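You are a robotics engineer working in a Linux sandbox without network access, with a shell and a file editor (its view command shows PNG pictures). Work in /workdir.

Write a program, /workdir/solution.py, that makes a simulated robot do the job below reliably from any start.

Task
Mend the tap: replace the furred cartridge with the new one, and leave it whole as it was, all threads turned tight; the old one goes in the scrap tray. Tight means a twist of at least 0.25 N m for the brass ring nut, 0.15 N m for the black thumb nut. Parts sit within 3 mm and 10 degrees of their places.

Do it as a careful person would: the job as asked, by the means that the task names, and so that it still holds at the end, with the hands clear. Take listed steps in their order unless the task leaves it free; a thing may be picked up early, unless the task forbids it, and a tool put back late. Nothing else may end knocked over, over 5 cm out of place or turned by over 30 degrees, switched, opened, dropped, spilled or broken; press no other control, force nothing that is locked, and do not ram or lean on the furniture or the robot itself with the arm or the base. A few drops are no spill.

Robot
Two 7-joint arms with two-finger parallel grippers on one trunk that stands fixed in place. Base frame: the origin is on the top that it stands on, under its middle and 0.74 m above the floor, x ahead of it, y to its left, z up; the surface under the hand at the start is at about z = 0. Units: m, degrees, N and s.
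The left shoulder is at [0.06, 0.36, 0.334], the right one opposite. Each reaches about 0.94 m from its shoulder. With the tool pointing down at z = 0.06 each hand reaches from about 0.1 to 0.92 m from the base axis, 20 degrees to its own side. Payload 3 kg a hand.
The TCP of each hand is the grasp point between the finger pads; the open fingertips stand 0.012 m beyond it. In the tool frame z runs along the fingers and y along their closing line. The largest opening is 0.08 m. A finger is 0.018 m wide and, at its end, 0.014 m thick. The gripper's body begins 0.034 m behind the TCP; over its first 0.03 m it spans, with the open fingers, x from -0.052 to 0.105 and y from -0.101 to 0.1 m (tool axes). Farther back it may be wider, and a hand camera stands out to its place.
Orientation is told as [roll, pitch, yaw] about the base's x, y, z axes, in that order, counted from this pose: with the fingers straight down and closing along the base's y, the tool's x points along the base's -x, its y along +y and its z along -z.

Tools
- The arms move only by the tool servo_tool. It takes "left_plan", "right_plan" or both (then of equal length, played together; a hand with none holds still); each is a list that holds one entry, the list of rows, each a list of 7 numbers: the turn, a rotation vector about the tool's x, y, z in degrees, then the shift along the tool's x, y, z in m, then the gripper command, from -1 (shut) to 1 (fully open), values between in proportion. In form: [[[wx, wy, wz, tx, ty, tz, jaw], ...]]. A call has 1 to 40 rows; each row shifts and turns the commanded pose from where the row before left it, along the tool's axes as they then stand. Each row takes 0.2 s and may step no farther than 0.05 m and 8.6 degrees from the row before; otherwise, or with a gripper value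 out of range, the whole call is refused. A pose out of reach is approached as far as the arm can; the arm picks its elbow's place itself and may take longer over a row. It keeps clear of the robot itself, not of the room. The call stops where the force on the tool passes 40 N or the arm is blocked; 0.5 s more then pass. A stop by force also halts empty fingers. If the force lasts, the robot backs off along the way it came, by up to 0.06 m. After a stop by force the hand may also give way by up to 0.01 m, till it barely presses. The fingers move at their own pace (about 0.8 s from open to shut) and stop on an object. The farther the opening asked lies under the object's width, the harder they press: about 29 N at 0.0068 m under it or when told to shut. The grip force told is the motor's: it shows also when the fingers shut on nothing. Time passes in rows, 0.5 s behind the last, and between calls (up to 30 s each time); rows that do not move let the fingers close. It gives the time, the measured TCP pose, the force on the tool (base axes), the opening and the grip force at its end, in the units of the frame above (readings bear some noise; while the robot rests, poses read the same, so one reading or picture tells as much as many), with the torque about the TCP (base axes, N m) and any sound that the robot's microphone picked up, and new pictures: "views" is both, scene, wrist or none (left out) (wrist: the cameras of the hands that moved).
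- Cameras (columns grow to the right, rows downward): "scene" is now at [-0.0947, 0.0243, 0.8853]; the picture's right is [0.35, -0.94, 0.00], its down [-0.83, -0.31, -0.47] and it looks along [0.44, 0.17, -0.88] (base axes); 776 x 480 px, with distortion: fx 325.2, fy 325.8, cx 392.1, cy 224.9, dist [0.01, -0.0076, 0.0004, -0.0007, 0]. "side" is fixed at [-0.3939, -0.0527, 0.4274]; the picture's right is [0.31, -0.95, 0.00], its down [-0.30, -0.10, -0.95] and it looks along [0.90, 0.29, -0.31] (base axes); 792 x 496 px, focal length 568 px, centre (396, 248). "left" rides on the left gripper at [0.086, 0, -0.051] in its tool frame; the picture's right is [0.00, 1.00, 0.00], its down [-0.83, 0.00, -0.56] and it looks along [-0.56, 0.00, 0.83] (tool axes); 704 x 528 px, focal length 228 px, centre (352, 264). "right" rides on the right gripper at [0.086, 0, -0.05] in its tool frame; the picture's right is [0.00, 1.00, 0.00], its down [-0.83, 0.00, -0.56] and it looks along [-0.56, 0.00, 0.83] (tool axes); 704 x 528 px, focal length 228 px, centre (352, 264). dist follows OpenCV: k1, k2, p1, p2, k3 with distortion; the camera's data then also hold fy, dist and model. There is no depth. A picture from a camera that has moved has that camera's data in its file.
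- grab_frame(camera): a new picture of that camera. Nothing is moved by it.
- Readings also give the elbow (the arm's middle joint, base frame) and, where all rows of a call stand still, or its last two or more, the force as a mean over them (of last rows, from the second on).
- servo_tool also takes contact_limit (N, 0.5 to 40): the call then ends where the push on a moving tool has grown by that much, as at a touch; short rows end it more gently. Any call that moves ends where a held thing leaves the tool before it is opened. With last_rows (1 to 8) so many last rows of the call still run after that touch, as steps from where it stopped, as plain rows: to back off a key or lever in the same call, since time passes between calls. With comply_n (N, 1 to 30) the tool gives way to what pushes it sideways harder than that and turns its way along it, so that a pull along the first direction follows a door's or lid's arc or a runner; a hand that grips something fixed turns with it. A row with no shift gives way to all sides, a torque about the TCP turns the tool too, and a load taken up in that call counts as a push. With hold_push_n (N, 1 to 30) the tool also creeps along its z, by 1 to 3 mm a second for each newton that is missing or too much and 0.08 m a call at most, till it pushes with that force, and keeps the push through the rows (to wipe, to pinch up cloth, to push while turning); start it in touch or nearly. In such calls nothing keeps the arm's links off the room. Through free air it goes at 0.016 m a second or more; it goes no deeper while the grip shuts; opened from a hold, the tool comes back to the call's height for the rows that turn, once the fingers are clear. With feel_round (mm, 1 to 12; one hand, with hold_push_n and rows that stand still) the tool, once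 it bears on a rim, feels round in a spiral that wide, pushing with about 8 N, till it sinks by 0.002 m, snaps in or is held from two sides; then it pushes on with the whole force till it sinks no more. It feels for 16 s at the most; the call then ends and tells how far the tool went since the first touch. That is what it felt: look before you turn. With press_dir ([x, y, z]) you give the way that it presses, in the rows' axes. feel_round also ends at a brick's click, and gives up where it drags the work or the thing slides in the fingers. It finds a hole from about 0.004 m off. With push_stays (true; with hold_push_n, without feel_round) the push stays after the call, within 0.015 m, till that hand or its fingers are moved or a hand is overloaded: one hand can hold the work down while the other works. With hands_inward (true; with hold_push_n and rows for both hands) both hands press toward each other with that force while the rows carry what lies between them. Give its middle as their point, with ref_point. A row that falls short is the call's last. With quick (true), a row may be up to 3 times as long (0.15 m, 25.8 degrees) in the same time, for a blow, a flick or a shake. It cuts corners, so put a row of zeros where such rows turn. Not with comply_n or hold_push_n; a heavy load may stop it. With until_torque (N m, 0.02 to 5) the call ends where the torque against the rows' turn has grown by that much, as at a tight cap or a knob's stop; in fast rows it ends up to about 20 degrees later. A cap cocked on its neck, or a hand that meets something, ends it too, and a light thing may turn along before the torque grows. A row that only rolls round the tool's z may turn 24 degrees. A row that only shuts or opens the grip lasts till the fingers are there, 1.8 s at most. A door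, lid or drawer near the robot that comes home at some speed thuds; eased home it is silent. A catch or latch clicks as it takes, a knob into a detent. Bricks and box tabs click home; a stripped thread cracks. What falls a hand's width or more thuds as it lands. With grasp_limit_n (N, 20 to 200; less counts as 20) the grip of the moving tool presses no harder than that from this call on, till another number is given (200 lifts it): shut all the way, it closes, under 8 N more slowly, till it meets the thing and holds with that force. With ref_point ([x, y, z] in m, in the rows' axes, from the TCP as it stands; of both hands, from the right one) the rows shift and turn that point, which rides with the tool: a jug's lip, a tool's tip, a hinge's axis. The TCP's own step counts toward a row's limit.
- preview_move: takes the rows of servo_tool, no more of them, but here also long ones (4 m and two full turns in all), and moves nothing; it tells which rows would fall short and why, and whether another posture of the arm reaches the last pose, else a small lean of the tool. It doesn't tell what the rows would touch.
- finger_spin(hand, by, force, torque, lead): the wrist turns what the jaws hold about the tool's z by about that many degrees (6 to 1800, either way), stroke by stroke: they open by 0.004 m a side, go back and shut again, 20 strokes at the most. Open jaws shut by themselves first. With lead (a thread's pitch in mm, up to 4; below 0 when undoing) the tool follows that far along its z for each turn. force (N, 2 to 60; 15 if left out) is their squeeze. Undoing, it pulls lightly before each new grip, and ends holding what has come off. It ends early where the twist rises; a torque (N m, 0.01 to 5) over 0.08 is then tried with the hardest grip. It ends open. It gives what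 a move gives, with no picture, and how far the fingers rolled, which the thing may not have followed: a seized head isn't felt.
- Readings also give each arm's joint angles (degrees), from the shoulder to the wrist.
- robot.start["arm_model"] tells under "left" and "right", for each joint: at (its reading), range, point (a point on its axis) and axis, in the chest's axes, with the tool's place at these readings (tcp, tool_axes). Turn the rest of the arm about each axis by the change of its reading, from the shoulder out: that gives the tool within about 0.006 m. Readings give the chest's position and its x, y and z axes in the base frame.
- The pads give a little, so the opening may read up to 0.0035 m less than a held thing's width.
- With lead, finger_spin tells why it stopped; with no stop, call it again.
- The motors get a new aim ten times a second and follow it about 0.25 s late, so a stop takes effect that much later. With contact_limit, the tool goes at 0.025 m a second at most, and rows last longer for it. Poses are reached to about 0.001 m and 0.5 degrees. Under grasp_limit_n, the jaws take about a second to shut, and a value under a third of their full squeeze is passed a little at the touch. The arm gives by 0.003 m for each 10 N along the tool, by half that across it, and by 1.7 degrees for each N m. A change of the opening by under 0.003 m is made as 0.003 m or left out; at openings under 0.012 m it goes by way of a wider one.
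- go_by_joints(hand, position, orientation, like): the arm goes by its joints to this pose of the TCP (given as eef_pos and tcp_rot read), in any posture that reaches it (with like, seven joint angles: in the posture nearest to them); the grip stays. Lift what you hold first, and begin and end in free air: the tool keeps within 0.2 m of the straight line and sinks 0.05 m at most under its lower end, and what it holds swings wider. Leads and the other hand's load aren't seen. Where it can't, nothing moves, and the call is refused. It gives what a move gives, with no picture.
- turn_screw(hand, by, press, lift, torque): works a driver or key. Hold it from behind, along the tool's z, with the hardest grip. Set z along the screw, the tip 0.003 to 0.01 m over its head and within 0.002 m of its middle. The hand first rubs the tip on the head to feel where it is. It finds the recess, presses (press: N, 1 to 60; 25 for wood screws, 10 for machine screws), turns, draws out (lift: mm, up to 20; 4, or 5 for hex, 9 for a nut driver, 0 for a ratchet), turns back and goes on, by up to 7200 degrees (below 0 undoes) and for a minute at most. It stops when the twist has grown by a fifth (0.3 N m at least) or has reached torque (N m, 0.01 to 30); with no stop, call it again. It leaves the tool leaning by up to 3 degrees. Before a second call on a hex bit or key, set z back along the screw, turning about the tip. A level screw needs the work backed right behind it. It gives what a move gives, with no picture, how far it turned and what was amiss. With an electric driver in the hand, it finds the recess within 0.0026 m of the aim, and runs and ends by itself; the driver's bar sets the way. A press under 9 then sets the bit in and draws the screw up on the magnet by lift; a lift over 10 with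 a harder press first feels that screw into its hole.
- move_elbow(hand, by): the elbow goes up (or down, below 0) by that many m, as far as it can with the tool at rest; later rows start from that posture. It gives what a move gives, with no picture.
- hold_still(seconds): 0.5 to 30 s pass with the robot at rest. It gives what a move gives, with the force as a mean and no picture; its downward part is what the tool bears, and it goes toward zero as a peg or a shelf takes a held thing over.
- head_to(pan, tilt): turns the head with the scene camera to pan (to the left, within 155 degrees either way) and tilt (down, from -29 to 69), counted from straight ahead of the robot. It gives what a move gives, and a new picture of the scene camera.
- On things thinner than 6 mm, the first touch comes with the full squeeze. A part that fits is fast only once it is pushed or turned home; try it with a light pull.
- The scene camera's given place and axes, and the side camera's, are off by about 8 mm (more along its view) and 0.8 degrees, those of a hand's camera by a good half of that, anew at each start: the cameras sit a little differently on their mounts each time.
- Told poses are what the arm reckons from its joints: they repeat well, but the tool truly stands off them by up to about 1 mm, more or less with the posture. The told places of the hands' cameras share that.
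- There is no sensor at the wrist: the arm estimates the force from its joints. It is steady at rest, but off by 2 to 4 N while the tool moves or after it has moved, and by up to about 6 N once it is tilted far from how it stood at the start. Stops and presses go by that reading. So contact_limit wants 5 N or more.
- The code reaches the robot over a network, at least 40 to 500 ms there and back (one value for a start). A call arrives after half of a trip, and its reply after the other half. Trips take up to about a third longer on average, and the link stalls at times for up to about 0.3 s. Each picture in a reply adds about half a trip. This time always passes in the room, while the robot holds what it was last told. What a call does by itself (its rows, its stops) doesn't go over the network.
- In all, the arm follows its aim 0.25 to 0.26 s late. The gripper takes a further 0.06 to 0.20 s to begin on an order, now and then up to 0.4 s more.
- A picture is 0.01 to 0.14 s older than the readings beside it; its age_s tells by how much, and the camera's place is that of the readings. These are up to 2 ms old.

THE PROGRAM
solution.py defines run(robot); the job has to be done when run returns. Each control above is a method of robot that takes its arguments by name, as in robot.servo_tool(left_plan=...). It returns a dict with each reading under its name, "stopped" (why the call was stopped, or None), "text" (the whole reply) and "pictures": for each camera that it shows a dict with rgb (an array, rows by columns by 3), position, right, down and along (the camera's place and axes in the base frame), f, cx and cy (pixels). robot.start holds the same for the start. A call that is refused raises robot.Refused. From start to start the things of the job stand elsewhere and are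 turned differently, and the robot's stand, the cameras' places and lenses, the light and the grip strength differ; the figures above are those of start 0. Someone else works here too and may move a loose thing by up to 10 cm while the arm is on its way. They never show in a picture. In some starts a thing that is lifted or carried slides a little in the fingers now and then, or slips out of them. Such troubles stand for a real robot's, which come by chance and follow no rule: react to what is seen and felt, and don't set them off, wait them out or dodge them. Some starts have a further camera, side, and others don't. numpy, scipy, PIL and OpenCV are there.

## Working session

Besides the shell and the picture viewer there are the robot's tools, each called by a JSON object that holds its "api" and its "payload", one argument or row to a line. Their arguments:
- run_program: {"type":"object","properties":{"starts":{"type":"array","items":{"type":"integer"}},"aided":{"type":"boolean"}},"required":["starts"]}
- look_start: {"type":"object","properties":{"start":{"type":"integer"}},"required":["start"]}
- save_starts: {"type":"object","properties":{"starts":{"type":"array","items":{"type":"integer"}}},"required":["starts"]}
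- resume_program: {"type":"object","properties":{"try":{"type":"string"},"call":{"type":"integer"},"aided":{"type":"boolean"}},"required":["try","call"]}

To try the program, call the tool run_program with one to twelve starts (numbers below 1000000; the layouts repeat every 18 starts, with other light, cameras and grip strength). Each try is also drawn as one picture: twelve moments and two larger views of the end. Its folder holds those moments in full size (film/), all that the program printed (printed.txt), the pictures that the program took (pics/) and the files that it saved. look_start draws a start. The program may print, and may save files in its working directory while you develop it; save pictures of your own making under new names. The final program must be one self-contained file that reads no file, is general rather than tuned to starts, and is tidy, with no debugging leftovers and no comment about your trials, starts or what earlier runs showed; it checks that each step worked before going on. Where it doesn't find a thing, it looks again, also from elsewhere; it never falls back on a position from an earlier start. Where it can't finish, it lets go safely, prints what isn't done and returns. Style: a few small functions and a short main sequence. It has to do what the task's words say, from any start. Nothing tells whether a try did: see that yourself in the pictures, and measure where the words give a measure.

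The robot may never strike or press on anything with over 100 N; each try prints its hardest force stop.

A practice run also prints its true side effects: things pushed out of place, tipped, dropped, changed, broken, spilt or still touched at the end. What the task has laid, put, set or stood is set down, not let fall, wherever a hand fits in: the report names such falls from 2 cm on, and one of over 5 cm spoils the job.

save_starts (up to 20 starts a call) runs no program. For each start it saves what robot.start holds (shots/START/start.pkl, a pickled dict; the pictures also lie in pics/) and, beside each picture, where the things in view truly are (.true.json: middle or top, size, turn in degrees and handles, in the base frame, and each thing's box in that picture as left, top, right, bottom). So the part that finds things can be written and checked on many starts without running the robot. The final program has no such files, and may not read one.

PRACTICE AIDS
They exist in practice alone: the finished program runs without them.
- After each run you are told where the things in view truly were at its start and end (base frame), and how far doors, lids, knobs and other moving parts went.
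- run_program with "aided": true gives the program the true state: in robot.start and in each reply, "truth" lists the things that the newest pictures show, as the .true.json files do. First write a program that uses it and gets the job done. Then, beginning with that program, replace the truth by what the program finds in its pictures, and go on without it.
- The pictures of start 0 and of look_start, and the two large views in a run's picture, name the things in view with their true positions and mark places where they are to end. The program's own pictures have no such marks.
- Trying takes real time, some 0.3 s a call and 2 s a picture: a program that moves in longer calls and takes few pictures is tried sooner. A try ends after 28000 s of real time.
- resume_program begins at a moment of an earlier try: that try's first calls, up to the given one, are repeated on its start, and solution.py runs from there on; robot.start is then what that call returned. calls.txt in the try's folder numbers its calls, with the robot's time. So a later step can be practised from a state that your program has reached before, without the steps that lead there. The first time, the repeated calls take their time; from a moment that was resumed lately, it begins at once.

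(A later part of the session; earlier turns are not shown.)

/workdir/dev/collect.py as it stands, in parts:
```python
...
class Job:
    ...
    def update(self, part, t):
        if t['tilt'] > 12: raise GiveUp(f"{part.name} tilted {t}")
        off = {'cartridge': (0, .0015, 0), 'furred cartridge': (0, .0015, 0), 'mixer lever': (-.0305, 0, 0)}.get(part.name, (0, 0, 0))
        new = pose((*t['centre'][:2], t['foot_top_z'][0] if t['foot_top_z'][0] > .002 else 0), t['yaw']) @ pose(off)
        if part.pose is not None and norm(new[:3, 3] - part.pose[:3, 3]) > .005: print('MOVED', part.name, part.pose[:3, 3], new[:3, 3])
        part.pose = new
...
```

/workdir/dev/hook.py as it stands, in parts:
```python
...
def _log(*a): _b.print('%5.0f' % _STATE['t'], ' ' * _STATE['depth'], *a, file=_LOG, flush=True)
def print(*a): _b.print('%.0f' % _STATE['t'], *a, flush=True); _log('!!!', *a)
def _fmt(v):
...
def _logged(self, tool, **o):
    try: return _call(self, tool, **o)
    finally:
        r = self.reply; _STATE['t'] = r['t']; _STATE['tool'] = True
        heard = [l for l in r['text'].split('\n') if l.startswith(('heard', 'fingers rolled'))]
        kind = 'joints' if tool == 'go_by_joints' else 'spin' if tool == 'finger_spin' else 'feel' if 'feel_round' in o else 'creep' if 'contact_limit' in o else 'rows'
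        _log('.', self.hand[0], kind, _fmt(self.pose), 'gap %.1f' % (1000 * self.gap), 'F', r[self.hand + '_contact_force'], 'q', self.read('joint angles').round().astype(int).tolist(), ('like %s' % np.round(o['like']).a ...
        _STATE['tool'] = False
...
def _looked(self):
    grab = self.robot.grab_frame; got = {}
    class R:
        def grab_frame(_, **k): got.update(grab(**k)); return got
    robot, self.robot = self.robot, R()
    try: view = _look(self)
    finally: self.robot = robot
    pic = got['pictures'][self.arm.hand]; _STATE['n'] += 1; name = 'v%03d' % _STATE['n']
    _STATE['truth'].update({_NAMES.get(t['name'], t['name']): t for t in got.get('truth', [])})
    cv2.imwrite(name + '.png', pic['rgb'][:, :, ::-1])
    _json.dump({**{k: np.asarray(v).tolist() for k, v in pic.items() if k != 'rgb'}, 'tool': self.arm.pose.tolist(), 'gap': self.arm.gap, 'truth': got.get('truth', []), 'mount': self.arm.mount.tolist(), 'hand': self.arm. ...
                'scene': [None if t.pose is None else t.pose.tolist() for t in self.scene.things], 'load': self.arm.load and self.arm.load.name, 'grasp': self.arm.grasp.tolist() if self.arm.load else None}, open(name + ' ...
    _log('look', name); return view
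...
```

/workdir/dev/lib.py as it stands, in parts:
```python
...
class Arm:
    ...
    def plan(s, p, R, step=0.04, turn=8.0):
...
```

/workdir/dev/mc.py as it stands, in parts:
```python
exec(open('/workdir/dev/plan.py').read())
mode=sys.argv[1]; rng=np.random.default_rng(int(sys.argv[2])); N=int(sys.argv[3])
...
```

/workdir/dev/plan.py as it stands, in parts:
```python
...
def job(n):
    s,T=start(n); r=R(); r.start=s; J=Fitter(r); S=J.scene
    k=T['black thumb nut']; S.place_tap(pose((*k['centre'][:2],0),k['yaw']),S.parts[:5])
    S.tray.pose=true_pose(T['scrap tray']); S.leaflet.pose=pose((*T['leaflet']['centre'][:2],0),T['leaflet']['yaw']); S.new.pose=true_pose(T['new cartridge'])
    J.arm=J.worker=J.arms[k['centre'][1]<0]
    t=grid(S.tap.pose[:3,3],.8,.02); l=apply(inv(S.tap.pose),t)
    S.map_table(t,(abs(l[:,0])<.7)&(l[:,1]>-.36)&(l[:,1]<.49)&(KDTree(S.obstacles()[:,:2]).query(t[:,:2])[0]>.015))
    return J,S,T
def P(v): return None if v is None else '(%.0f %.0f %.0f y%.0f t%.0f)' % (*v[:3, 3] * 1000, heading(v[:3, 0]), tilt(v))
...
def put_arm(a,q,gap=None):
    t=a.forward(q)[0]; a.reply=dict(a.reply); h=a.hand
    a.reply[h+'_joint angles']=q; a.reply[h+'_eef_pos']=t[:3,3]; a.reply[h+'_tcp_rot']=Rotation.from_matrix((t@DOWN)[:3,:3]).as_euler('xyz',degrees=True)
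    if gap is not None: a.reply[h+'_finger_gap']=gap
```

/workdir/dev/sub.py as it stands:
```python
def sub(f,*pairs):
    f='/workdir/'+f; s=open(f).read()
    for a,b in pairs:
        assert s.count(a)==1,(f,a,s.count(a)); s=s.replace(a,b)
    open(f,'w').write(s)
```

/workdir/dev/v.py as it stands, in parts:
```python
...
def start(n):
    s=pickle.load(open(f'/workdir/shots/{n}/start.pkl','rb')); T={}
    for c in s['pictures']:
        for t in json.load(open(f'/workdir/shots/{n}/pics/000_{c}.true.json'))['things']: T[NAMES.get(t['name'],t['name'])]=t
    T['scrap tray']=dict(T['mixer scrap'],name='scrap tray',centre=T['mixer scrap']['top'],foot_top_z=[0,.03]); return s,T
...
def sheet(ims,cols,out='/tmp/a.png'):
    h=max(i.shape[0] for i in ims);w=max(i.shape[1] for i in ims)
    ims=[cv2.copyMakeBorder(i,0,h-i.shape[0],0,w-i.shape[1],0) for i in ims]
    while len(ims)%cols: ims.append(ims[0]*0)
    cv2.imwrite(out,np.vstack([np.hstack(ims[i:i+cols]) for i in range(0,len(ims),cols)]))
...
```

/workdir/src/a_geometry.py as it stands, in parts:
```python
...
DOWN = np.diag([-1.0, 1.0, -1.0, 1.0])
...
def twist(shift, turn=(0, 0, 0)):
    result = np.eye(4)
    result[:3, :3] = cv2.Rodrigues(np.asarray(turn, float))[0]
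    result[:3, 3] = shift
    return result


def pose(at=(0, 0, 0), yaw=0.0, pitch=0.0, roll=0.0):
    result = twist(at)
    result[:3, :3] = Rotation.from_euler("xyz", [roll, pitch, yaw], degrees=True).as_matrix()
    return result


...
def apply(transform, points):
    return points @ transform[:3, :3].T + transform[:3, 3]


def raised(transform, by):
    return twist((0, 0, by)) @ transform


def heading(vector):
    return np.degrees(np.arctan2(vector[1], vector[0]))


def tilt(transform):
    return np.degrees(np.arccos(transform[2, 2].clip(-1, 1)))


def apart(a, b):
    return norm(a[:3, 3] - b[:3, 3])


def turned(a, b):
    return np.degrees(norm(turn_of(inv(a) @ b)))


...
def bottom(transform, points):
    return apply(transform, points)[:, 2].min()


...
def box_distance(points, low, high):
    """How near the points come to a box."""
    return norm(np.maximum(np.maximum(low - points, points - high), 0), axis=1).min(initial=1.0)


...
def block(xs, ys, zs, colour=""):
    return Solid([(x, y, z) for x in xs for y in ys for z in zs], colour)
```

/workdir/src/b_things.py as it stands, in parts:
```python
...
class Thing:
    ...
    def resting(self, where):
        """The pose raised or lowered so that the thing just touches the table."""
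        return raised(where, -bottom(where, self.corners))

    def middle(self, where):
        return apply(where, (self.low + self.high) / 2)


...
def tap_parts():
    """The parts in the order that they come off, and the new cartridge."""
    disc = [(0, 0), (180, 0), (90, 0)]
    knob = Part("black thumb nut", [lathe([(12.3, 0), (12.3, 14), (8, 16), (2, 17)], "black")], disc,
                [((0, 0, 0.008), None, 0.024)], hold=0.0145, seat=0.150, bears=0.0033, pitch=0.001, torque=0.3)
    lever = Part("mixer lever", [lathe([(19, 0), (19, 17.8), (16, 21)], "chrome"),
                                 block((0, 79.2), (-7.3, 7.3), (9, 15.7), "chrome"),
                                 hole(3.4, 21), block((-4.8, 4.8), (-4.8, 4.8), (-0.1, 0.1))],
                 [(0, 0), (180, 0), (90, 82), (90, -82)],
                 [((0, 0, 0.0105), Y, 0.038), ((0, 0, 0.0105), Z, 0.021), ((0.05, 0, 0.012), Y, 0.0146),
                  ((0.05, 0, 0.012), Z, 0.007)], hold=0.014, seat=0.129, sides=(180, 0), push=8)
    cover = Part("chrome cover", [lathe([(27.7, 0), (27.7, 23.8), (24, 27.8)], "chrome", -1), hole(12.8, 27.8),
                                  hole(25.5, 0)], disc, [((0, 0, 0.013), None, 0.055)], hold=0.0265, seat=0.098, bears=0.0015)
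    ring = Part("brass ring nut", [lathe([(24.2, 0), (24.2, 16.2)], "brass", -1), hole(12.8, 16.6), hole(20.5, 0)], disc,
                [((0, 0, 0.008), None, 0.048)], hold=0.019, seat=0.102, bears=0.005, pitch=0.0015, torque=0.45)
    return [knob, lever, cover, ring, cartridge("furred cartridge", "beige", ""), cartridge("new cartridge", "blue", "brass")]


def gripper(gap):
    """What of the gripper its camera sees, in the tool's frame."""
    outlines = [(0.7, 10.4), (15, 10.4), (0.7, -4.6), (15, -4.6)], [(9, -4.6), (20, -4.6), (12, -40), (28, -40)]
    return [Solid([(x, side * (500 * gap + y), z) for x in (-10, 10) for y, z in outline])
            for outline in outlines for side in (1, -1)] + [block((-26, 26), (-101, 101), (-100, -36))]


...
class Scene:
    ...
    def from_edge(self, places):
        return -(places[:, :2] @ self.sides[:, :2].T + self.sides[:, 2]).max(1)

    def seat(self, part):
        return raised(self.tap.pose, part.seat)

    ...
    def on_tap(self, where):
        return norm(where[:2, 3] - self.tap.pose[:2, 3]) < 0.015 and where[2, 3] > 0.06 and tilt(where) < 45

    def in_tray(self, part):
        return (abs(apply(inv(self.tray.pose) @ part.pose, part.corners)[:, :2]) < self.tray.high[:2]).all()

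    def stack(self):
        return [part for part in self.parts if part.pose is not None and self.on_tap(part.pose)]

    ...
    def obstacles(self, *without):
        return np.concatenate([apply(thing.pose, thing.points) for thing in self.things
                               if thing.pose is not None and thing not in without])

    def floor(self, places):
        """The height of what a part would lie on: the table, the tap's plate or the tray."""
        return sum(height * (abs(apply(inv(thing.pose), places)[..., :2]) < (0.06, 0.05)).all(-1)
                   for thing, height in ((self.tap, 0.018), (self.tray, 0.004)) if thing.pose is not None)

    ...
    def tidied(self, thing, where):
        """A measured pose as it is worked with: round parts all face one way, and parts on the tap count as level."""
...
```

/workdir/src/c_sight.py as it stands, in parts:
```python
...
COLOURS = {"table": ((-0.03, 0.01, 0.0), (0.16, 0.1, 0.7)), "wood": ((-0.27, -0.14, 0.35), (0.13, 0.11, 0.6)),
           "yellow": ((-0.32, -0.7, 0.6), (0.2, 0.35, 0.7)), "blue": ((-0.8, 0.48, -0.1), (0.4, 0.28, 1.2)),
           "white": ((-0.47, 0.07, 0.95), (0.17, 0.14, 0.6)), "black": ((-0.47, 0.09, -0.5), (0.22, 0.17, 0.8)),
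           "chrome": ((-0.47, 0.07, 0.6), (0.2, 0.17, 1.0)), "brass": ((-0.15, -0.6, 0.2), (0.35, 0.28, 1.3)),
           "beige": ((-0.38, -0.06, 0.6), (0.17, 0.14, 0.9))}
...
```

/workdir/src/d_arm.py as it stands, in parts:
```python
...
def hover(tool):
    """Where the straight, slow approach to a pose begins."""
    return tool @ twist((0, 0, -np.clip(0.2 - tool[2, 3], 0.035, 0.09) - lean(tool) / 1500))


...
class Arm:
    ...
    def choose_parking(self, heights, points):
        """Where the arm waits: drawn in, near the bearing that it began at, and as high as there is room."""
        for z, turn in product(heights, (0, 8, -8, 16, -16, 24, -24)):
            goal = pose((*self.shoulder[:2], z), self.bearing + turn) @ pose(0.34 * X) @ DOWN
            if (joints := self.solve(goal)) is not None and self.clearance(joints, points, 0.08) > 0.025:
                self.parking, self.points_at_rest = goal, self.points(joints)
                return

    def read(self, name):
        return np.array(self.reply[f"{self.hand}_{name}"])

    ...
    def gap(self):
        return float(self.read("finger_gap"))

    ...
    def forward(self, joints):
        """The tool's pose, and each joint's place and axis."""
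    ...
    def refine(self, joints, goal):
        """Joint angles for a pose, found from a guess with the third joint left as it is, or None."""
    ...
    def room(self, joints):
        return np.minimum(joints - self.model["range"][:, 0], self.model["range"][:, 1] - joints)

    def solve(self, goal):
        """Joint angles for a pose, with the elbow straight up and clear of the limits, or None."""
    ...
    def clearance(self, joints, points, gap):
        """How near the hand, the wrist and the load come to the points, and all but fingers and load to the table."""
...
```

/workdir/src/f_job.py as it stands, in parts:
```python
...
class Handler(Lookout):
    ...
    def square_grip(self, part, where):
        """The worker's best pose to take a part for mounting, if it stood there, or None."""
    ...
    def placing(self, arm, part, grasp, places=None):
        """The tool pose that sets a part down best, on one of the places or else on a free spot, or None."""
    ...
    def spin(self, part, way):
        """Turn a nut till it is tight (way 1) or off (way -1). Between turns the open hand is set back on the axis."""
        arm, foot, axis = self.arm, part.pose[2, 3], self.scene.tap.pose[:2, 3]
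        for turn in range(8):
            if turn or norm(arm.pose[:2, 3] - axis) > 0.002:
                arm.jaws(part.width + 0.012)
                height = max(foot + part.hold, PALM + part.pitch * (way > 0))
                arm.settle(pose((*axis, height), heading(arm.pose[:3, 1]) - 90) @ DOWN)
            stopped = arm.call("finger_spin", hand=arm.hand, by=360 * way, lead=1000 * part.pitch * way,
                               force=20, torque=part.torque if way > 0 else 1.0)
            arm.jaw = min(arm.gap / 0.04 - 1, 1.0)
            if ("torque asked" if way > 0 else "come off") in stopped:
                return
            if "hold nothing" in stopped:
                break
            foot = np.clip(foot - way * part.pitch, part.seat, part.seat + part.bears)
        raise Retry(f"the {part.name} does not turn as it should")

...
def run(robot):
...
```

```bash
cd /workdir && cat > dev/sim.py <<'EOF'
"""Kinematic stand-in with flat-coloured pictures: finds exceptions and dead ends. sim.py first last [p_slip] [p_move]"""
import os; os.environ['OMP_NUM_THREADS']=os.environ['OPENBLAS_NUM_THREADS']='1'
exec(open('/workdir/dev/plan.py').read()); cv2.setNumThreads(1)
import traceback
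def rgb(c,dark=0):
    a,b,g=np.add(COLOURS[c][0],(.55,-.19,4.3)); g-=dark; return np.exp([g+a,g,g+b])-12
class Fake:
    class Refused(Exception): pass
    def __init__(s,n,p_slip,p_move):
        s.rng=np.random.default_rng(n); s.J,s.S,s.T=job(n%18); s.start=s.J.robot.start; s.t=0; s.p_slip,s.p_move=p_slip,p_move
        s.A={a.hand:a for a in s.J.arms}; s.q={h:a.read('joint angles') for h,a in s.A.items()}; s.gap={h:.08 for h in s.A}
        s.held={h:None for h in s.A}; s.due={h:1e9 for h in s.A}; s.notes=[]; s.worst=1; s.tight=set(); s.screwed={s.S.knob,s.S.ring}
        s.moves=sorted(s.rng.uniform(60,600,s.rng.poisson(p_move))); s.shut={h:False for h in s.A}
        s.walls=[block(x,y,(0,29),'yellow') for x,y in (((-60,-58),(-50,50)),((58,60),(-50,50)),((-60,60),(-50,-48)),((-60,60),(48,50)))]+[block((-60,60),(-50,50),(0,4),'yellow')]
    def note(s,*a): s.notes.append('%.0f '%s.t+' '.join(map(str,a))); print('SIM',*a)
    def tool(s,h): return s.A[h].forward(s.q[h])[0]
    def reply(s,stopped=None):
        r={'t':s.t,'stopped':stopped,'text':'','pictures':{}}
        for h in s.A:
            t=s.tool(h); r.update({h+'_joint angles':s.q[h].tolist(),h+'_eef_pos':t[:3,3].tolist(),h+'_finger_gap':s.gap[h],h+'_contact_force':[0,0,0],
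              h+'_tcp_rot':Rotation.from_matrix((t@DOWN)[:3,:3]).as_euler('xyz',degrees=True).tolist()})
        return r
    def free(s,p,w):
        b=apply(w,p.points); ok=KDTree(s.S.obstacles(p)).query(b+.004*Z)[0].min()>.003 and s.S.from_edge(b).min()>0
        for t in s.S.things:
            if t is not p and t.pose is not None and t not in (s.S.wall,s.S.tray):
                l=apply(inv(t.pose),b+.001*Z); ok&=not any(((l@o.planes[:,:3].T+o.planes[:,3]).max(1)<0).any() for o in t.solids)
        return ok
    def land(s,p,scatter):
        if s.S.on_tap(p.pose) and (not scatter or p.pose[2,3]<.16):
            p.pose=pose((*s.S.tap.pose[:2,3],p.seat+p.bears*(p not in s.screwed and p is not s.S.cover)),heading(p.pose[:3,0])); return
        if not scatter:
            way=0 if tilt(p.pose)<33 else 180 if tilt(p.pose)>150 else 90
            z=p.pose[:3,2]; w=pose(p.pose[:3,3],heading(p.pose[:3,0]),roll=way) if way!=90 else pose(p.pose[:3,3],heading(z),90)@pose(yaw=heading(p.pose[2,:2]*(-1,-1))if p is s.S.lever else 0)
            p.pose=raised(p.resting(w),s.S.floor(p.middle(w))); return
        for k in range(999):
            at=np.r_[p.pose[:2,3]+s.rng.normal(0,.03+k*.002,2),0]; w=twist(at)@pose(yaw=s.rng.uniform(0,360))@p.rests[s.rng.integers(len(p.rests)) if s.rng.random()<.4 else 0]
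            if p not in (s.S.old,s.S.new) and s.rng.random()<.3: w=twist(at)@p.resting(pose(roll=180))
            w=raised(w,s.S.floor(p.middle(w)))
            if s.free(p,w): p.pose=w; return
    def tick(s,h,dt):
        s.t+=dt; a=s.A[h]
        for g,x in s.held.items():
            if x: x[0].pose=s.tool(g)@x[1]
        held=[x[0] for x in s.held.values() if x]
        if s.moves and s.t>s.moves[0]:
            loose=[p for p in s.S.parts+[s.S.tray] if p not in held and not s.S.on_tap(p.pose) and not (p in s.S.parts and s.S.in_tray(p)) and not (p is s.S.tray and s.S.in_tray(s.S.old))]
            s.moves.pop(0)
            for k in range(50*bool(loose)):
                p=loose[s.rng.integers(len(loose))]; w=twist(pose(yaw=s.rng.uniform(0,360))[:3,0]*s.rng.uniform(.05,.1))@p.pose
                if s.free(p,w) and s.S.floor(w[:3,3])==s.S.floor(p.pose[:3,3]) and min(apart(w,s.tool(g)) for g in s.A)>.05: p.pose=w; s.note('moved',p.name,P(inv(s.S.tap.pose)@w)); break
        a.load=None; c=a.clearance(s.q[h],s.S.obstacles(*held,*[p for p in s.S.parts if apart(p.pose,s.tool(h))<.075],*[s.S.tap]*int(apart(raised(s.S.tap.pose,.13),s.tool(h))<.04)),s.gap[h])
        if c<=0 and s.worst>0: s.note('TOUCH',h,P(s.tool(h)),c)
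        s.worst=c
        if s.held[h] and s.t>s.due[h]:
            p=s.held[h][0]; s.held[h]=None; s.gap[h]=0.; was=P(p.pose); s.land(p,bottom(p.pose,p.corners)>.02); s.note('slip',p.name,was,'->',P(inv(s.S.tap.pose)@p.pose)); return 'the thing left the tool'
    def between(s,h):
        best=None
        for p in s.S.parts:
            l=apply(inv(s.tool(h))@p.pose,np.concatenate([o.skin for o in p.solids])); l=l[(abs(l[:,0])<.009)&(l[:,2]<.012)&(l[:,2]>-.02)&(abs(l[:,1])<s.gap[h]/2+.001)]
            if len(l) and not (s.S.on_tap(p.pose) and any(o.seat>p.seat and o is not s.S.cover or o is s.S.cover and p is s.S.ring for o in s.S.stack())) and (best is None or np.ptp(l[:,1])>best[1]): best=p,np.ptp(l[:,1]),(l[:,1].max()+l[:,1].min())/2
        return best
    def jaws(s,h,want):
        if want<s.gap[h]-1e-4 and not s.held[h]:
            b=s.between(h); s.gap[h]=want
            if b and b[1]>want:
                if not s.S.on_tap(b[0].pose): b[0].pose=twist(-b[2]*s.tool(h)[:3,1])@b[0].pose
                s.held[h]=b[0],inv(s.tool(h))@b[0].pose; s.gap[h]=b[1]; s.due[h]=s.t+s.rng.uniform(3,11) if s.rng.random()<s.p_slip and b[0] not in s.screwed else 1e9
        elif want>s.gap[h]+1e-4:
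            s.gap[h]=want; x,s.held[h]=s.held[h],None
            if x and not any(y and y[0] is x[0] for y in s.held.values()):
                if not s.S.on_tap(x[0].pose) and bottom(x[0].pose,x[0].corners)>.025: s.note('FALL',x[0].name,P(x[0].pose))
                s.land(x[0],False)
    def servo_tool(s,left_plan=None,right_plan=None,contact_limit=None,**o):
        h='left' if left_plan else 'right'; T=s.tool(h); s.t+=.8
        for row in (left_plan or right_plan)[0]:
            if norm(row[3:6])>.05 or norm(row[:3])>8.6: raise s.Refused('row')
            was,T=T,T@twist(row[3:6],np.radians(row[:3])); stop=None
            if x:=s.held[h]:
                w=T@x[1]; p=x[0]; low=w[2,3]-p.seat-p.bears*bool(p.pitch) if s.S.on_tap(w) else bottom(w,p.corners)-s.S.floor(p.middle(w))
                if low<-1e-4 and T[2,3]<was[2,3]-1e-5: T=raised(T,min(-low,was[2,3]-T[2,3])); stop='touch'
                if p in s.screwed and T[2,3]>was[2,3]+.001: s.note('PULLED',p.name); return s.reply('force')
            elif s.gap[h]<.003:
                for p in s.S.parts:
                    if not s.S.on_tap(p.pose) and box_distance(apply(inv(T)@p.pose,p.points),(-.01,-.015,-.03),(.01,.015,.012))==0 and abs(T[2,3]-was[2,3])<.001:
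                        if p is s.S.lever and 60<tilt(p.pose)<120: p.pose=p.resting(pose(p.pose[:3,3],heading(p.pose[:3,0])))
                        else: p.pose=twist((T-was)[:3,3]*(1,1,0))@p.pose
            q=s.A[h].refine(s.q[h],T)
            if q is None or (s.A[h].room(q)<0).any(): s.note('SHORT',h,P(T)); return s.reply()
            s.q[h]=q; stop=s.tick(h,.2) or stop; s.jaws(h,(row[6]+1)*.04)
            if stop: return s.reply(stop)
        return s.reply()
    def go_by_joints(s,hand,position,orientation,like):
        for q in np.linspace(s.q[hand],like,7)[1:]:
            s.q[hand]=q
            if stop:=s.tick(hand,.4): return s.reply(stop)
        return s.reply()
    def finger_spin(s,hand,by,**o):
        s.t+=20; s.held[hand]=None; b=s.between(hand)
        if not b: return s.reply('the jaws hold nothing')
        p=b[0]; s.gap[hand]=b[1]+.008
        if by>0: s.screwed.add(p); s.tight.add(p); p.pose=s.S.seat(p); return s.reply('torque asked')
        s.screwed.discard(p); s.tight.discard(p); p.pose=raised(s.S.seat(p),p.bears); s.q[hand]=s.A[hand].refine(s.q[hand],raised(s.tool(hand),max(0,p.seat+p.bears+p.hold-s.tool(hand)[2,3]))); s.jaws(hand,0); return s.reply('come off')
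    def head_to(s,**o): s.note('head_to'); return {'pictures':s.start['pictures']}
    def grab_frame(s,camera):
        s.t+=.7; T=s.tool(camera); C=np.eye(4); C[:3]=np.transpose([(0,1,0),(-.829,0,-.559),(-.559,0,.829),(.086,0,-.051)]); C=T@C
        u,v=np.meshgrid(np.arange(704.),np.arange(528.)); rays=np.stack([(u-351.5)/228,(v-263.5)/228,u*0+1],-1)@C[:3,:3].T; eye=C[:3,3]
        depth=np.where(rays[...,2]<-1e-3,-eye[2]/np.minimum(rays[...,2],-1e-3),99); l=apply(inv(s.S.tap.pose),eye+rays*depth[...,None])
        im=np.where(((abs(l[...,0])<.7)&(l[...,1]>-.36)&(l[...,1]<.49))[...,None],rgb('table'),(60,70,60))
        items=[(o,t.pose) for t in s.S.things if t is not s.S.wall for o in (s.walls if t is s.S.tray else t.solids)]+[(o,T) for o in gripper(s.gap[camera])]
        for o,w in items:
            c=apply(inv(C)@w,o.corners)
            if c[:,2].max()<.01: continue
            px=c[:,:2]/np.maximum(c[:,2:],.002)*228+(351.5,263.5); x0,y0=(px.min(0)-1).clip(0,(704,528)).astype(int); x1,y1=(px.max(0)+2).clip(0,(704,528)).astype(int)
            if x1<=x0 or y1<=y0: continue
            n=o.planes[:,:3]@w[:3,:3].T; room=-(o.planes[:,:3]@apply(inv(w),eye)+o.planes[:,3]); rate=(rays[y0:y1,x0:x1]@n.T).astype(np.float32)+1e-9; k=room.astype(np.float32)/rate
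            ent=np.where(rate<0,k,0); face=ent.argmax(-1); d=ent.max(-1); hit=(d<np.where(rate>0,k,9).min(-1))&(d<depth[y0:y1,x0:x1])&(d>0)
            col=np.array([rgb(o.colour,.25*(1-f[2])) if o.colour and (o.colour!='chrome' or f[2]>.5) else rgb('table',.7+.3*f[2]) for f in n])
            im[y0:y1,x0:x1][hit]=col[face[hit]]; depth[y0:y1,x0:x1][hit]=d[hit]
        im=cv2.GaussianBlur(im.clip(0,255).astype(np.uint8),(0,0),.6)
        return {'pictures':{camera:dict(rgb=im,position=eye,right=C[:3,0],down=C[:3,1],along=C[:3,2],f=228,cx=352,cy=264)}}
    def verdict(s):
        S=s.S; bad=[p.name for p in S.parts if p is not S.old and (apart(p.pose,S.seat(p))>.003 or p.sides and turned(p.pose,S.seat(p))>10)]+['loose']*(s.tight!={S.knob,S.ring})+['scrap']*(not S.in_tray(S.old))
        return 'OK' if not bad else 'FAILED %s'%bad
if __name__=='__main__':
    A=sys.argv; os.makedirs('/tmp/sim',exist_ok=True); os.chdir('/tmp/sim'); out=sys.stdout
    exec(open('/workdir/dev/hook.py').read().replace("cv2.imwrite(name + '.png'","os.environ.get('PICS') and cv2.imwrite(name + '.png'").replace("_b.print('%.0f' % _STATE['t'], *a, flush=True); ","_SAID.append('%.0f '%_STATE['t']+' '.join(map(str,a))); "))
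    for n in range(int(A[1]),int(A[2])+1):
        os.makedirs(f'/tmp/sim/{n}',exist_ok=True); os.chdir(f'/tmp/sim/{n}'); _LOG=open('log.txt','w'); _STATE['n']=0; _SAID=[]; c=time.process_time()
        F=Fake(n,*[float(x) for x in (A[3:]+[0,0])[:2]])
        try: run(F); v=F.verdict()
        except Exception: v='CRASH '+traceback.format_exc()[-700:]
        odd=v!='OK' or any(w in x for x in F.notes for w in ('TOUCH','FALL','SHORT','PULLED'))
        _b.print(n,v,'t %.0f cpu %.0f'%(F.t,time.process_time()-c),'events',len(F.notes),*(['\n    '+x for x in _SAID[-9:]] if odd else []),flush=True)
EOF
(timeout 550 python3 dev/sim.py 0 2 > /tmp/s1.txt 2>&1 & timeout 550 python3 dev/sim.py 3 5 > /tmp/s2.txt 2>&1; wait); cat /tmp/s1.txt /tmp/s2.txt | cut -c1-200
```

```text
0 FAILED ['black thumb nut', 'mixer lever', 'new cartridge', 'loose', 'scrap'] t 253 cpu 63 events 0 
    178 Trying again: the jaws did not get what they were to take. 
    188 Trying again: the jaws did not get what they were to take. 
    197 Trying again: the jaws did not get what they were to take. 
    207 Trying again: the jaws did not get what they were to take. 
    217 Trying again: the jaws did not get what they were to take. 
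    227 Trying again: the jaws did not get what they were to take. 
    237 Trying again: the jaws did not get what they were to take. 
    247 Trying again: the jaws did not get what they were to take. 
    247 Stopped: too much went wrong. Not done: take off the chrome cover, take off the brass ring nut, scrap the furred cartridge, fit on the new cartridge, fit on the brass ring nut, fit on the chro
1 FAILED ['black thumb nut', 'mixer lever', 'new cartridge', 'loose', 'scrap'] t 251 cpu 65 events 0 
    175 Trying again: the jaws did not get what they were to take. 
    185 Trying again: the jaws did not get what they were to take. 
    195 Trying again: the jaws did not get what they were to take. 
    205 Trying again: the jaws did not get what they were to take. 
    214 Trying again: the jaws did not get what they were to take. 
    224 Trying again: the jaws did not get what they were to take. 
    234 Trying again: the jaws did not get what they were to take. 
    244 Trying again: the jaws did not get what they were to take. 
    244 Stopped: too much went wrong. Not done: take off the chrome cover, take off the brass ring nut, scrap the furred cartridge, fit on the new cartridge, fit on the brass ring nut, fit on the chro
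2 FAILED ['black thumb nut', 'mixer lever', 'new cartridge', 'loose', 'scrap'] t 251 cpu 52 events 0 
    175 Trying again: the jaws did not get what they were to take. 
    185 Trying again: the jaws did not get what they were to take. 
    195 Trying again: the jaws did not get what they were to take. 
    205 Trying again: the jaws did not get what they were to take. 
    214 Trying again: the jaws did not get what they were to take. 
    224 Trying again: the jaws did not get what they were to take. 
    234 Trying again: the jaws did not get what they were to take. 
    244 Trying again: the jaws did not get what they were to take. 
    244 Stopped: too much went wrong. Not done: take off the chrome cover, take off the brass ring nut, scrap the furred cartridge, fit on the new cartridge, fit on the brass ring nut, fit on the chro
3 FAILED ['black thumb nut', 'mixer lever', 'new cartridge', 'loose', 'scrap'] t 253 cpu 54 events 0 
    177 Trying again: the jaws did not get what they were to take. 
    187 Trying again: the jaws did not get what they were to take. 
    197 Trying again: the jaws did not get what they were to take. 
    207 Trying again: the jaws did not get what they were to take. 
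    217 Trying again: the jaws did not get what they were to take. 
    227 Trying again: the jaws did not get what they were to take. 
    237 Trying again: the jaws did not get what they were to take. 
    247 Trying again: the jaws did not get what they were to take. 
    247 Stopped: too much went wrong. Not done: take off the chrome cover, take off the brass ring nut, scrap the furred cartridge, fit on the new cartridge, fit on the brass ring nut, fit on the chro
4 FAILED ['black thumb nut', 'mixer lever', 'new cartridge', 'loose', 'scrap'] t 255 cpu 64 events 0 
    180 Trying again: the jaws did not get what they were to take. 
    190 Trying again: the jaws did not get what they were to take. 
    199 Trying again: the jaws did not get what they were to take. 
    209 Trying again: the jaws did not get what they were to take. 
    219 Trying again: the jaws did not get what they were to take. 
    229 Trying again: the jaws did not get what they were to take. 
    239 Trying again: the jaws did not get what they were to take. 
    249 Trying again: the jaws did not get what they were to take. 
    249 Stopped: too much went wrong. Not done: take off the chrome cover, take off the brass ring nut, scrap the furred cartridge, fit on the new cartridge, fit on the brass ring nut, fit on the chro
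5 FAILED ['black thumb nut', 'mixer lever', 'new cartridge', 'loose', 'scrap'] t 252 cpu 55 events 0 
    176 Trying again: the jaws did not get what they were to take. 
    186 Trying again: the jaws did not get what they were to take. 
    196 Trying again: the jaws did not get what they were to take. 
    206 Trying again: the jaws did not get what they were to take. 
    215 Trying again: the jaws did not get what they were to take. 
    225 Trying again: the jaws did not get what they were to take. 
    235 Trying again: the jaws did not get what they were to take. 
    245 Trying again: the jaws did not get what they were to take. 
    245 Stopped: too much went wrong. Not done: take off the chrome cover, take off the brass ring nut, scrap the furred cartridge, fit on the new cartridge, fit on the brass ring nut, fit on the chro
```

```bash
cd /workdir && python3 - <<'EOF'
exec(open('dev/sub.py').read())
sub('dev/sim.py',("any(o.seat>p.seat and o is not s.S.cover or o is s.S.cover and p is s.S.ring for o in s.S.stack())","s.S.stack()[0] is not p"),
("(['\\n    '+x for x in _SAID[-9:]] if odd else [])","(['\\n    '+x[:130] for x in _SAID[-7:]] if odd else [])"))
EOF
(timeout 550 python3 dev/sim.py 0 2 > /tmp/s1.txt 2>&1 & timeout 550 python3 dev/sim.py 3 5 > /tmp/s2.txt 2>&1; wait); cat /tmp/s1.txt /tmp/s2.txt | cut -c1-200
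```

```text
0 OK t 398 cpu 79 events 0
1 OK t 394 cpu 78 events 0
2 OK t 393 cpu 71 events 0
3 OK t 408 cpu 81 events 0
4 OK t 397 cpu 74 events 0
5 FAILED ['new cartridge'] t 429 cpu 79 events 0 
    423 The tap is mended.
```

```bash
cd /workdir && grep -v '^ *[0-9]* *\. \|look v' /tmp/sim/5/log.txt | grep -i 'new cart' | cut -c1-170; python3 - <<'EOF'
exec(open('/workdir/dev/plan.py').read())
J,S,T=job(5); print(P(S.new.pose),P(S.tap.pose))
EOF
(timeout 560 python3 dev/sim.py 6 11 > /tmp/s1.txt 2>&1 & timeout 560 python3 dev/sim.py 12 17 > /tmp/s2.txt 2>&1; wait); cat /tmp/s1.txt /tmp/s2.txt | cut -c1-200
```

```text
   44   search new cartridge [381, 253, 0]
   53    inspect new cartridge [203, 254, 0]
   62     = recognise new cartridge (203.1 254.1 0.0 y133 t0) share 0.64  cpu 16.1
  219  fit_on new cartridge@(203.1 254.1 0.0 y133 t0)
  219   relay new cartridge@(203.1 254.1 0.0 y133 t0)
  219    take new cartridge@(203.1 254.1 0.0 y133 t0)
  219     any_grip new cartridge@(203.1 254.1 0.0 y133 t0) None
  219     = any_grip new cartridge@(203.1 254.1 0.0 y133 t0) [left (203.1 254.1 64.0 y133 t135) 0.009] share 0.72  cpu 0.5
  223     = confirm new cartridge@(203.0 254.1 0.0 y132 t0)  share 0.65  cpu 0.5
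  253     = confirm new cartridge@(439.0 572.6 0.0 y-160 t0)  share 0.66  cpu 0.4
  253   take new cartridge@(439.0 572.6 0.0 y-160 t0)
  259    = confirm new cartridge@(439.1 572.6 0.0 y-162 t0)  share 0.73  cpu 0.5
  280   = confirm new cartridge@(375.0 247.0 78.2 y-135 t0)  share 0.67  cpu 0.5
(203 254 0 y-47 t0) (375 247 0 y-135 t0)
6 FAILED ['black thumb nut', 'mixer lever', 'chrome cover', 'loose'] t 746 cpu 206 events 0 
    546 Trying again: there is no free way for the hand. 
    583 Trying again: there is no free way for the hand. 
    621 Trying again: there is no free way for the hand. 
    658 Trying again: there is no free way for the hand. 
    696 Trying again: there is no free way for the hand. 
    733 Trying again: there is no free way for the hand. 
    733 Stopped: too much went wrong. Not done: fit on the chrome cover, fit on the mixer lever, fit on the black thumb nut.
7 OK t 420 cpu 51 events 0
8 OK t 436 cpu 69 events 0
9 OK t 392 cpu 52 events 0
10 OK t 428 cpu 62 events 0
11 OK t 390 cpu 56 events 0
12 OK t 421 cpu 56 events 0
13 OK t 444 cpu 59 events 0
14 OK t 394 cpu 55 events 0
15 OK t 433 cpu 58 events 0
16 OK t 422 cpu 52 events 0
17 OK t 398 cpu 59 events 0
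```

```bash
cd /workdir && grep -v 'look v' /tmp/sim/6/log.txt | awk '$1>330 && $1<400' | cut -c1-190 | head -50; grep -n 'inspect new' -A22 /tmp/sim/5/log.txt | cut -c1-150 | grep 'look\|recog\|joints'
```

```text
  331    . r creep (88.7 124.7 26.6 y36 t0) gap 55.3 F [0, 0, 0] q [87, 26, 0, 138, 0, 16, -129]  touch 
  332    . r rows (88.7 124.7 26.6 y36 t0) gap 77.3 F [0, 0, 0] q [87, 26, 0, 138, 0, 16, -129]   
  334    . r rows (88.7 124.5 116.6 y36 t0) gap 77.3 F [0, 0, 0] q [87, 12, 0, 140, 0, 28, -129]   
  334    = confirm chrome cover@(88.7 124.7 0.1 y-45 t0)  share 0.82  cpu 0.4
  334   inspect chrome cover@(88.7 124.7 0.1 y-45 t0) [89, 125, 0]
  337    . r joints (88.7 124.6 120.0 y77 t0) gap 77.3 F [0, 0, 0] q [87, 12, 0, 140, 0, 28, -170] like [87, 12, 0, 140, 0, 28, -170]  
  340    . r joints (88.7 124.6 160.1 y-48 t0) gap 77.3 F [0, 0, 0] q [87, 6, 0, 140, 0, 34, -45] like [87, 6, 0, 140, 0, 34, -45]  
  343    . r joints (88.7 124.6 150.0 y-173 t0) gap 77.3 F [0, 0, 0] q [87, 7, 0, 140, 0, 32, 80] like [87, 7, 0, 140, 0, 32, 80]  
  345    . r rows (88.7 124.5 120.1 y-173 t0) gap 77.3 F [0, 0, 0] q [87, 12, 0, 140, 0, 28, 80]   
  345    = recognise chrome cover (88.8 124.7 0.1 y-45 t0) share 0.79  cpu 11.0
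  345  fit_on chrome cover@(88.8 124.7 0.1 y-45 t0)
  345   take chrome cover@(88.8 124.7 0.1 y-45 t0)
  347    . r rows (88.7 124.5 120.1 y-173 t0) gap 77.0 F [0, 0, 0] q [87, 12, 0, 140, 0, 28, 80]   
  349    . r joints (88.8 124.6 116.5 y-153 t0) gap 77.0 F [0, 0, 0] q [87, 12, 0, 140, 0, 28, 60] like [87, 12, 0, 140, 0, 28, 60]  
  349    = confirm chrome cover@(88.8 124.8 0.1 y-45 t0)  share 0.75  cpu 0.5
  354    . r creep (88.8 124.7 26.6 y-153 t0) gap 77.0 F [0, 0, 0] q [87, 26, 0, 138, 0, 16, 60]   
  355    . r rows (88.8 124.7 26.6 y-153 t0) gap 55.3 F [0, 0, 0] q [87, 26, 0, 138, 0, 16, 60]   
  358    . r rows (88.8 124.7 116.6 y-153 t0) gap 55.3 F [0, 0, 0] q [87, 12, 0, 140, 0, 28, 60]   
  358  !!! Trying again: there is no free way for the hand.
  358  recover
  361   . r rows (88.8 124.6 200.0 y-153 t0) gap 55.3 F [0, 0, 0] q [87, 1, 0, 139, 0, 40, 60]   
  361   put
  364    . r joints (88.7 124.6 116.5 y36 t0) gap 55.3 F [0, 0, 0] q [87, 12, 0, 140, 0, 28, -129] like [87, 12, 0, 140, 0, 28, -129]  
  368    . r creep (88.7 124.7 26.6 y36 t0) gap 55.3 F [0, 0, 0] q [87, 26, 0, 138, 0, 16, -129]  touch 
  369    . r rows (88.7 124.7 26.6 y36 t0) gap 77.3 F [0, 0, 0] q [87, 26, 0, 138, 0, 16, -129]   
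  372    . r rows (88.7 124.5 116.6 y36 t0) gap 77.3 F [0, 0, 0] q [87, 12, 0, 140, 0, 28, -129]   
  372    = confirm chrome cover@(88.7 124.7 0.1 y-45 t0)  share 0.82  cpu 0.4
  372   inspect chrome cover@(88.7 124.7 0.1 y-45 t0) [89, 125, 0]
  375    . r joints (88.7 124.6 120.0 y77 t0) gap 77.3 F [0, 0, 0] q [87, 12, 0, 140, 0, 28, -170] like [87, 12, 0, 140, 0, 28, -170]  
  378    . r joints (88.7 124.7 160.1 y-48 t0) gap 77.3 F [0, 0, 0] q [87, 6, 0, 140, 0, 34, -45] like [87, 6, 0, 140, 0, 34, -45]  
  381    . r joints (88.7 124.6 150.0 y-173 t0) gap 77.3 F [0, 0, 0] q [87, 7, 0, 140, 0, 32, 80] like [87, 7, 0, 140, 0, 32, 80]  
  382    . r rows (88.7 124.5 120.1 y-173 t0) gap 77.3 F [0, 0, 0] q [87, 12, 0, 140, 0, 28, 80]   
  382    = recognise chrome cover (88.8 124.7 0.1 y-45 t0) share 0.78  cpu 10.4
  382  fit_on chrome cover@(88.8 124.7 0.1 y-45 t0)
  382   take chrome cover@(88.8 124.7 0.1 y-45 t0)
  384    . r rows (88.7 124.5 120.1 y-173 t0) gap 77.0 F [0, 0, 0] q [87, 12, 0, 140, 0, 28, 80]   
  386    . r joints (88.8 124.6 116.5 y-153 t0) gap 77.0 F [0, 0, 0] q [87, 12, 0, 140, 0, 28, 60] like [87, 12, 0, 140, 0, 28, 60]  
  386    = confirm chrome cover@(88.8 124.8 0.1 y-45 t0)  share 0.75  cpu 0.5
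  392    . r creep (88.8 124.7 26.6 y-153 t0) gap 77.0 F [0, 0, 0] q [87, 26, 0, 138, 0, 16, 60]   
  393    . r rows (88.8 124.7 26.6 y-153 t0) gap 55.2 F [0, 0, 0] q [87, 26, 0, 138, 0, 16, 60]   
  396    . r rows (88.8 124.7 116.6 y-153 t0) gap 55.2 F [0, 0, 0] q [87, 12, 0, 140, 0, 28, 60]   
  396  !!! Trying again: there is no free way for the hand.
  396  recover
  399   . r rows (88.8 124.6 200.0 y-153 t0) gap 55.2 F [0, 0, 0] q [87, 1, 0, 139, 0, 40, 60]   
  399   put
44-   56     . l joints (202.9 214.0 308.4 y-36 t0) gap 80.0 F [0, 0, 0] q [46, -72, 0, 173, 0, 79, -170] like [46, -72, 0, 173, 0, 79, -170]  
45-   56     look v016
46-   59     . l joints (202.9 214.0 308.4 y89 t0) gap 80.0 F [0, 0, 0] q [46, -72, 0, 173, 0, 79, -45] like [46, -72, 0, 173, 0, 79, -45]  
47-   59     look v017
48-   62     . l joints (202.9 214.0 308.4 y-146 t0) gap 80.0 F [0, 0, 0] q [46, -72, 0, 173, 0, 79, 80] like [46, -72, 0, 173, 0, 79, 80]  
49-   62     look v018
50-   62     = recognise new cartridge (203.1 254.1 0.0 y133 t0) share 0.64  cpu 16.1
55-   66     . l joints (375.0 247.0 200.0 y-153 t0) gap 46.0 F [0, 0, 0] q [20, -25, 0, 166, 0, 39, 47] like [20, -25, 0, 166, 0, 39, 47]  
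56-   66      look v019
64-   95     . l joints (521.0 393.3 104.5 y-126 t0) gap 24.6 F [0, 0, 0] q [-4, 11, 0, 145, 0, 24, 50] like [-4, 11, 0, 145, 0, 24, 50]  
```

```bash
cd /workdir && python3 - <<'EOF'
exec(open('/workdir/dev/plan.py').read())
ims=[]
for n in range(18):
    J,S,T=job(n); a=J.worker
    for arm in J.arms: arm.choose_parking((0.62, 0.56, 0.5), S.obstacles())
    for p in S.parts[:4]:
        g=J.square_grip(p,p.pose); grasp=inv(g)@p.pose; a.load,a.grasp,p.pose=p,grasp,None
        put_arm(a,a.solve(hover(g)),p.width)
        goal=J.placing(a,p,grasp); a.load=None; p.pose=S.tidied(p,goal@grasp)
    im=np.full((300,300,3),255,np.uint8); f=lambda q:(int(150-q[1]*190),int(230-q[0]*190))
    for q in S.table: cv2.circle(im,f(q),1,(220,220,255),-1)
    for t in S.things:
        if t is not S.wall:
            for q in apply(t.pose,t.points)[::3]: cv2.circle(im,f(q),0,(255,0,0) if t is S.new else (0,140,0) if t in S.parts else (0,180,220) if t is S.tray else (90,90,90),-1)
    cv2.putText(im,str(n),(5,20),0,.6,0); ims.append(im)
sheet(ims,6)
EOF
```

```text
Still running in the background as job /tmp/bash_jobs.1000/6fde589db618 (pid 6599).
```

View /tmp/a.png

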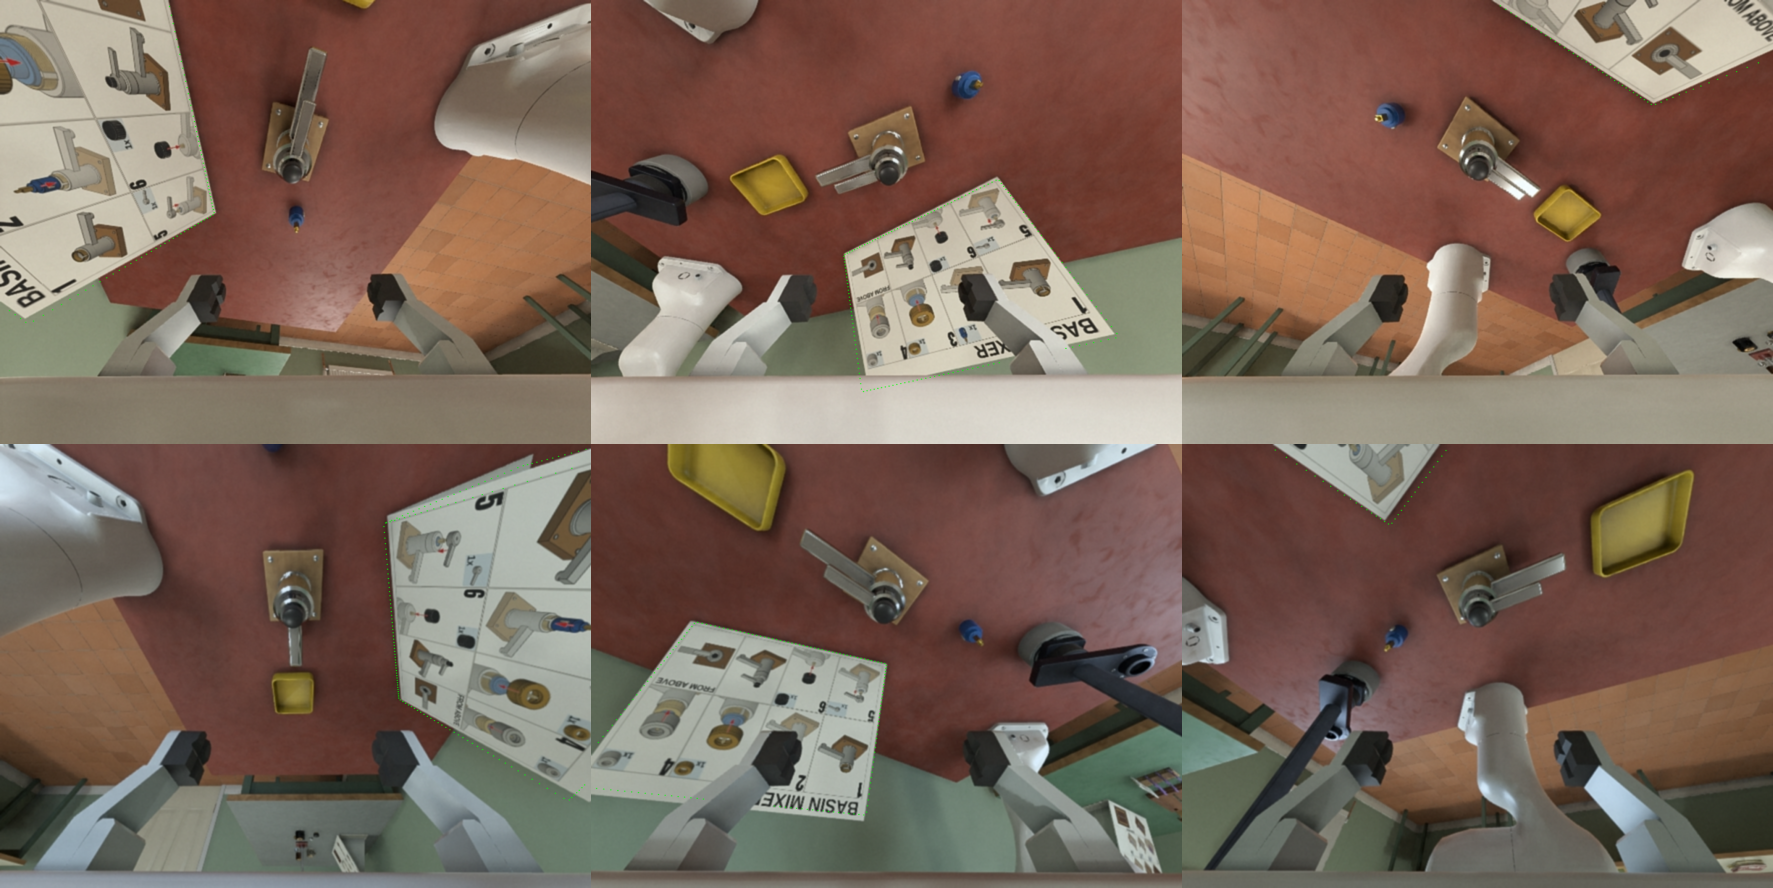

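```bash
cd /workdir && kill -- -$(cat /tmp/bash_jobs.1000/6fde589db618/pid); cat > dev/spots.py <<'EOF'
import os; os.environ['OMP_NUM_THREADS']=os.environ['OPENBLAS_NUM_THREADS']='1'
exec(open('/workdir/dev/plan.py').read())
ims=[]
for n in range(18):
    J,S,T=job(n); a=J.worker; t0=time.time()
    for arm in J.arms: arm.choose_parking((0.62, 0.56, 0.5), S.obstacles())
    for p in S.parts[:4]:
        g=J.square_grip(p,p.pose); grasp=inv(g)@p.pose; a.load,a.grasp,p.pose=p,grasp,None
        put_arm(a,a.solve(raised(g,.06)),p.width)
        goal=J.placing(a,p,grasp); a.load=None; p.pose=S.tidied(p,goal@grasp)
    print(n,'%.1f'%(time.time()-t0),end='; ',flush=True)
    im=np.full((300,300,3),255,np.uint8); f=lambda q:(int(150-q[1]*190),int(230-q[0]*190))
    for q in S.table: cv2.circle(im,f(q),1,(220,220,255),-1)
    for t in S.things:
        if t is not S.wall:
            for q in apply(t.pose,t.points)[::3]: cv2.circle(im,f(q),0,(255,0,0) if t is S.new else (0,140,0) if t in S.parts else (0,180,220) if t is S.tray else (90,90,90),-1)
    cv2.putText(im,str(n),(5,20),0,.6,0); ims.append(im)
sheet(ims,6,'/tmp/b.png')
EOF
timeout 200 python3 dev/spots.py
```

```text
0 2.3; 1 2.1; 2 2.3; 
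```

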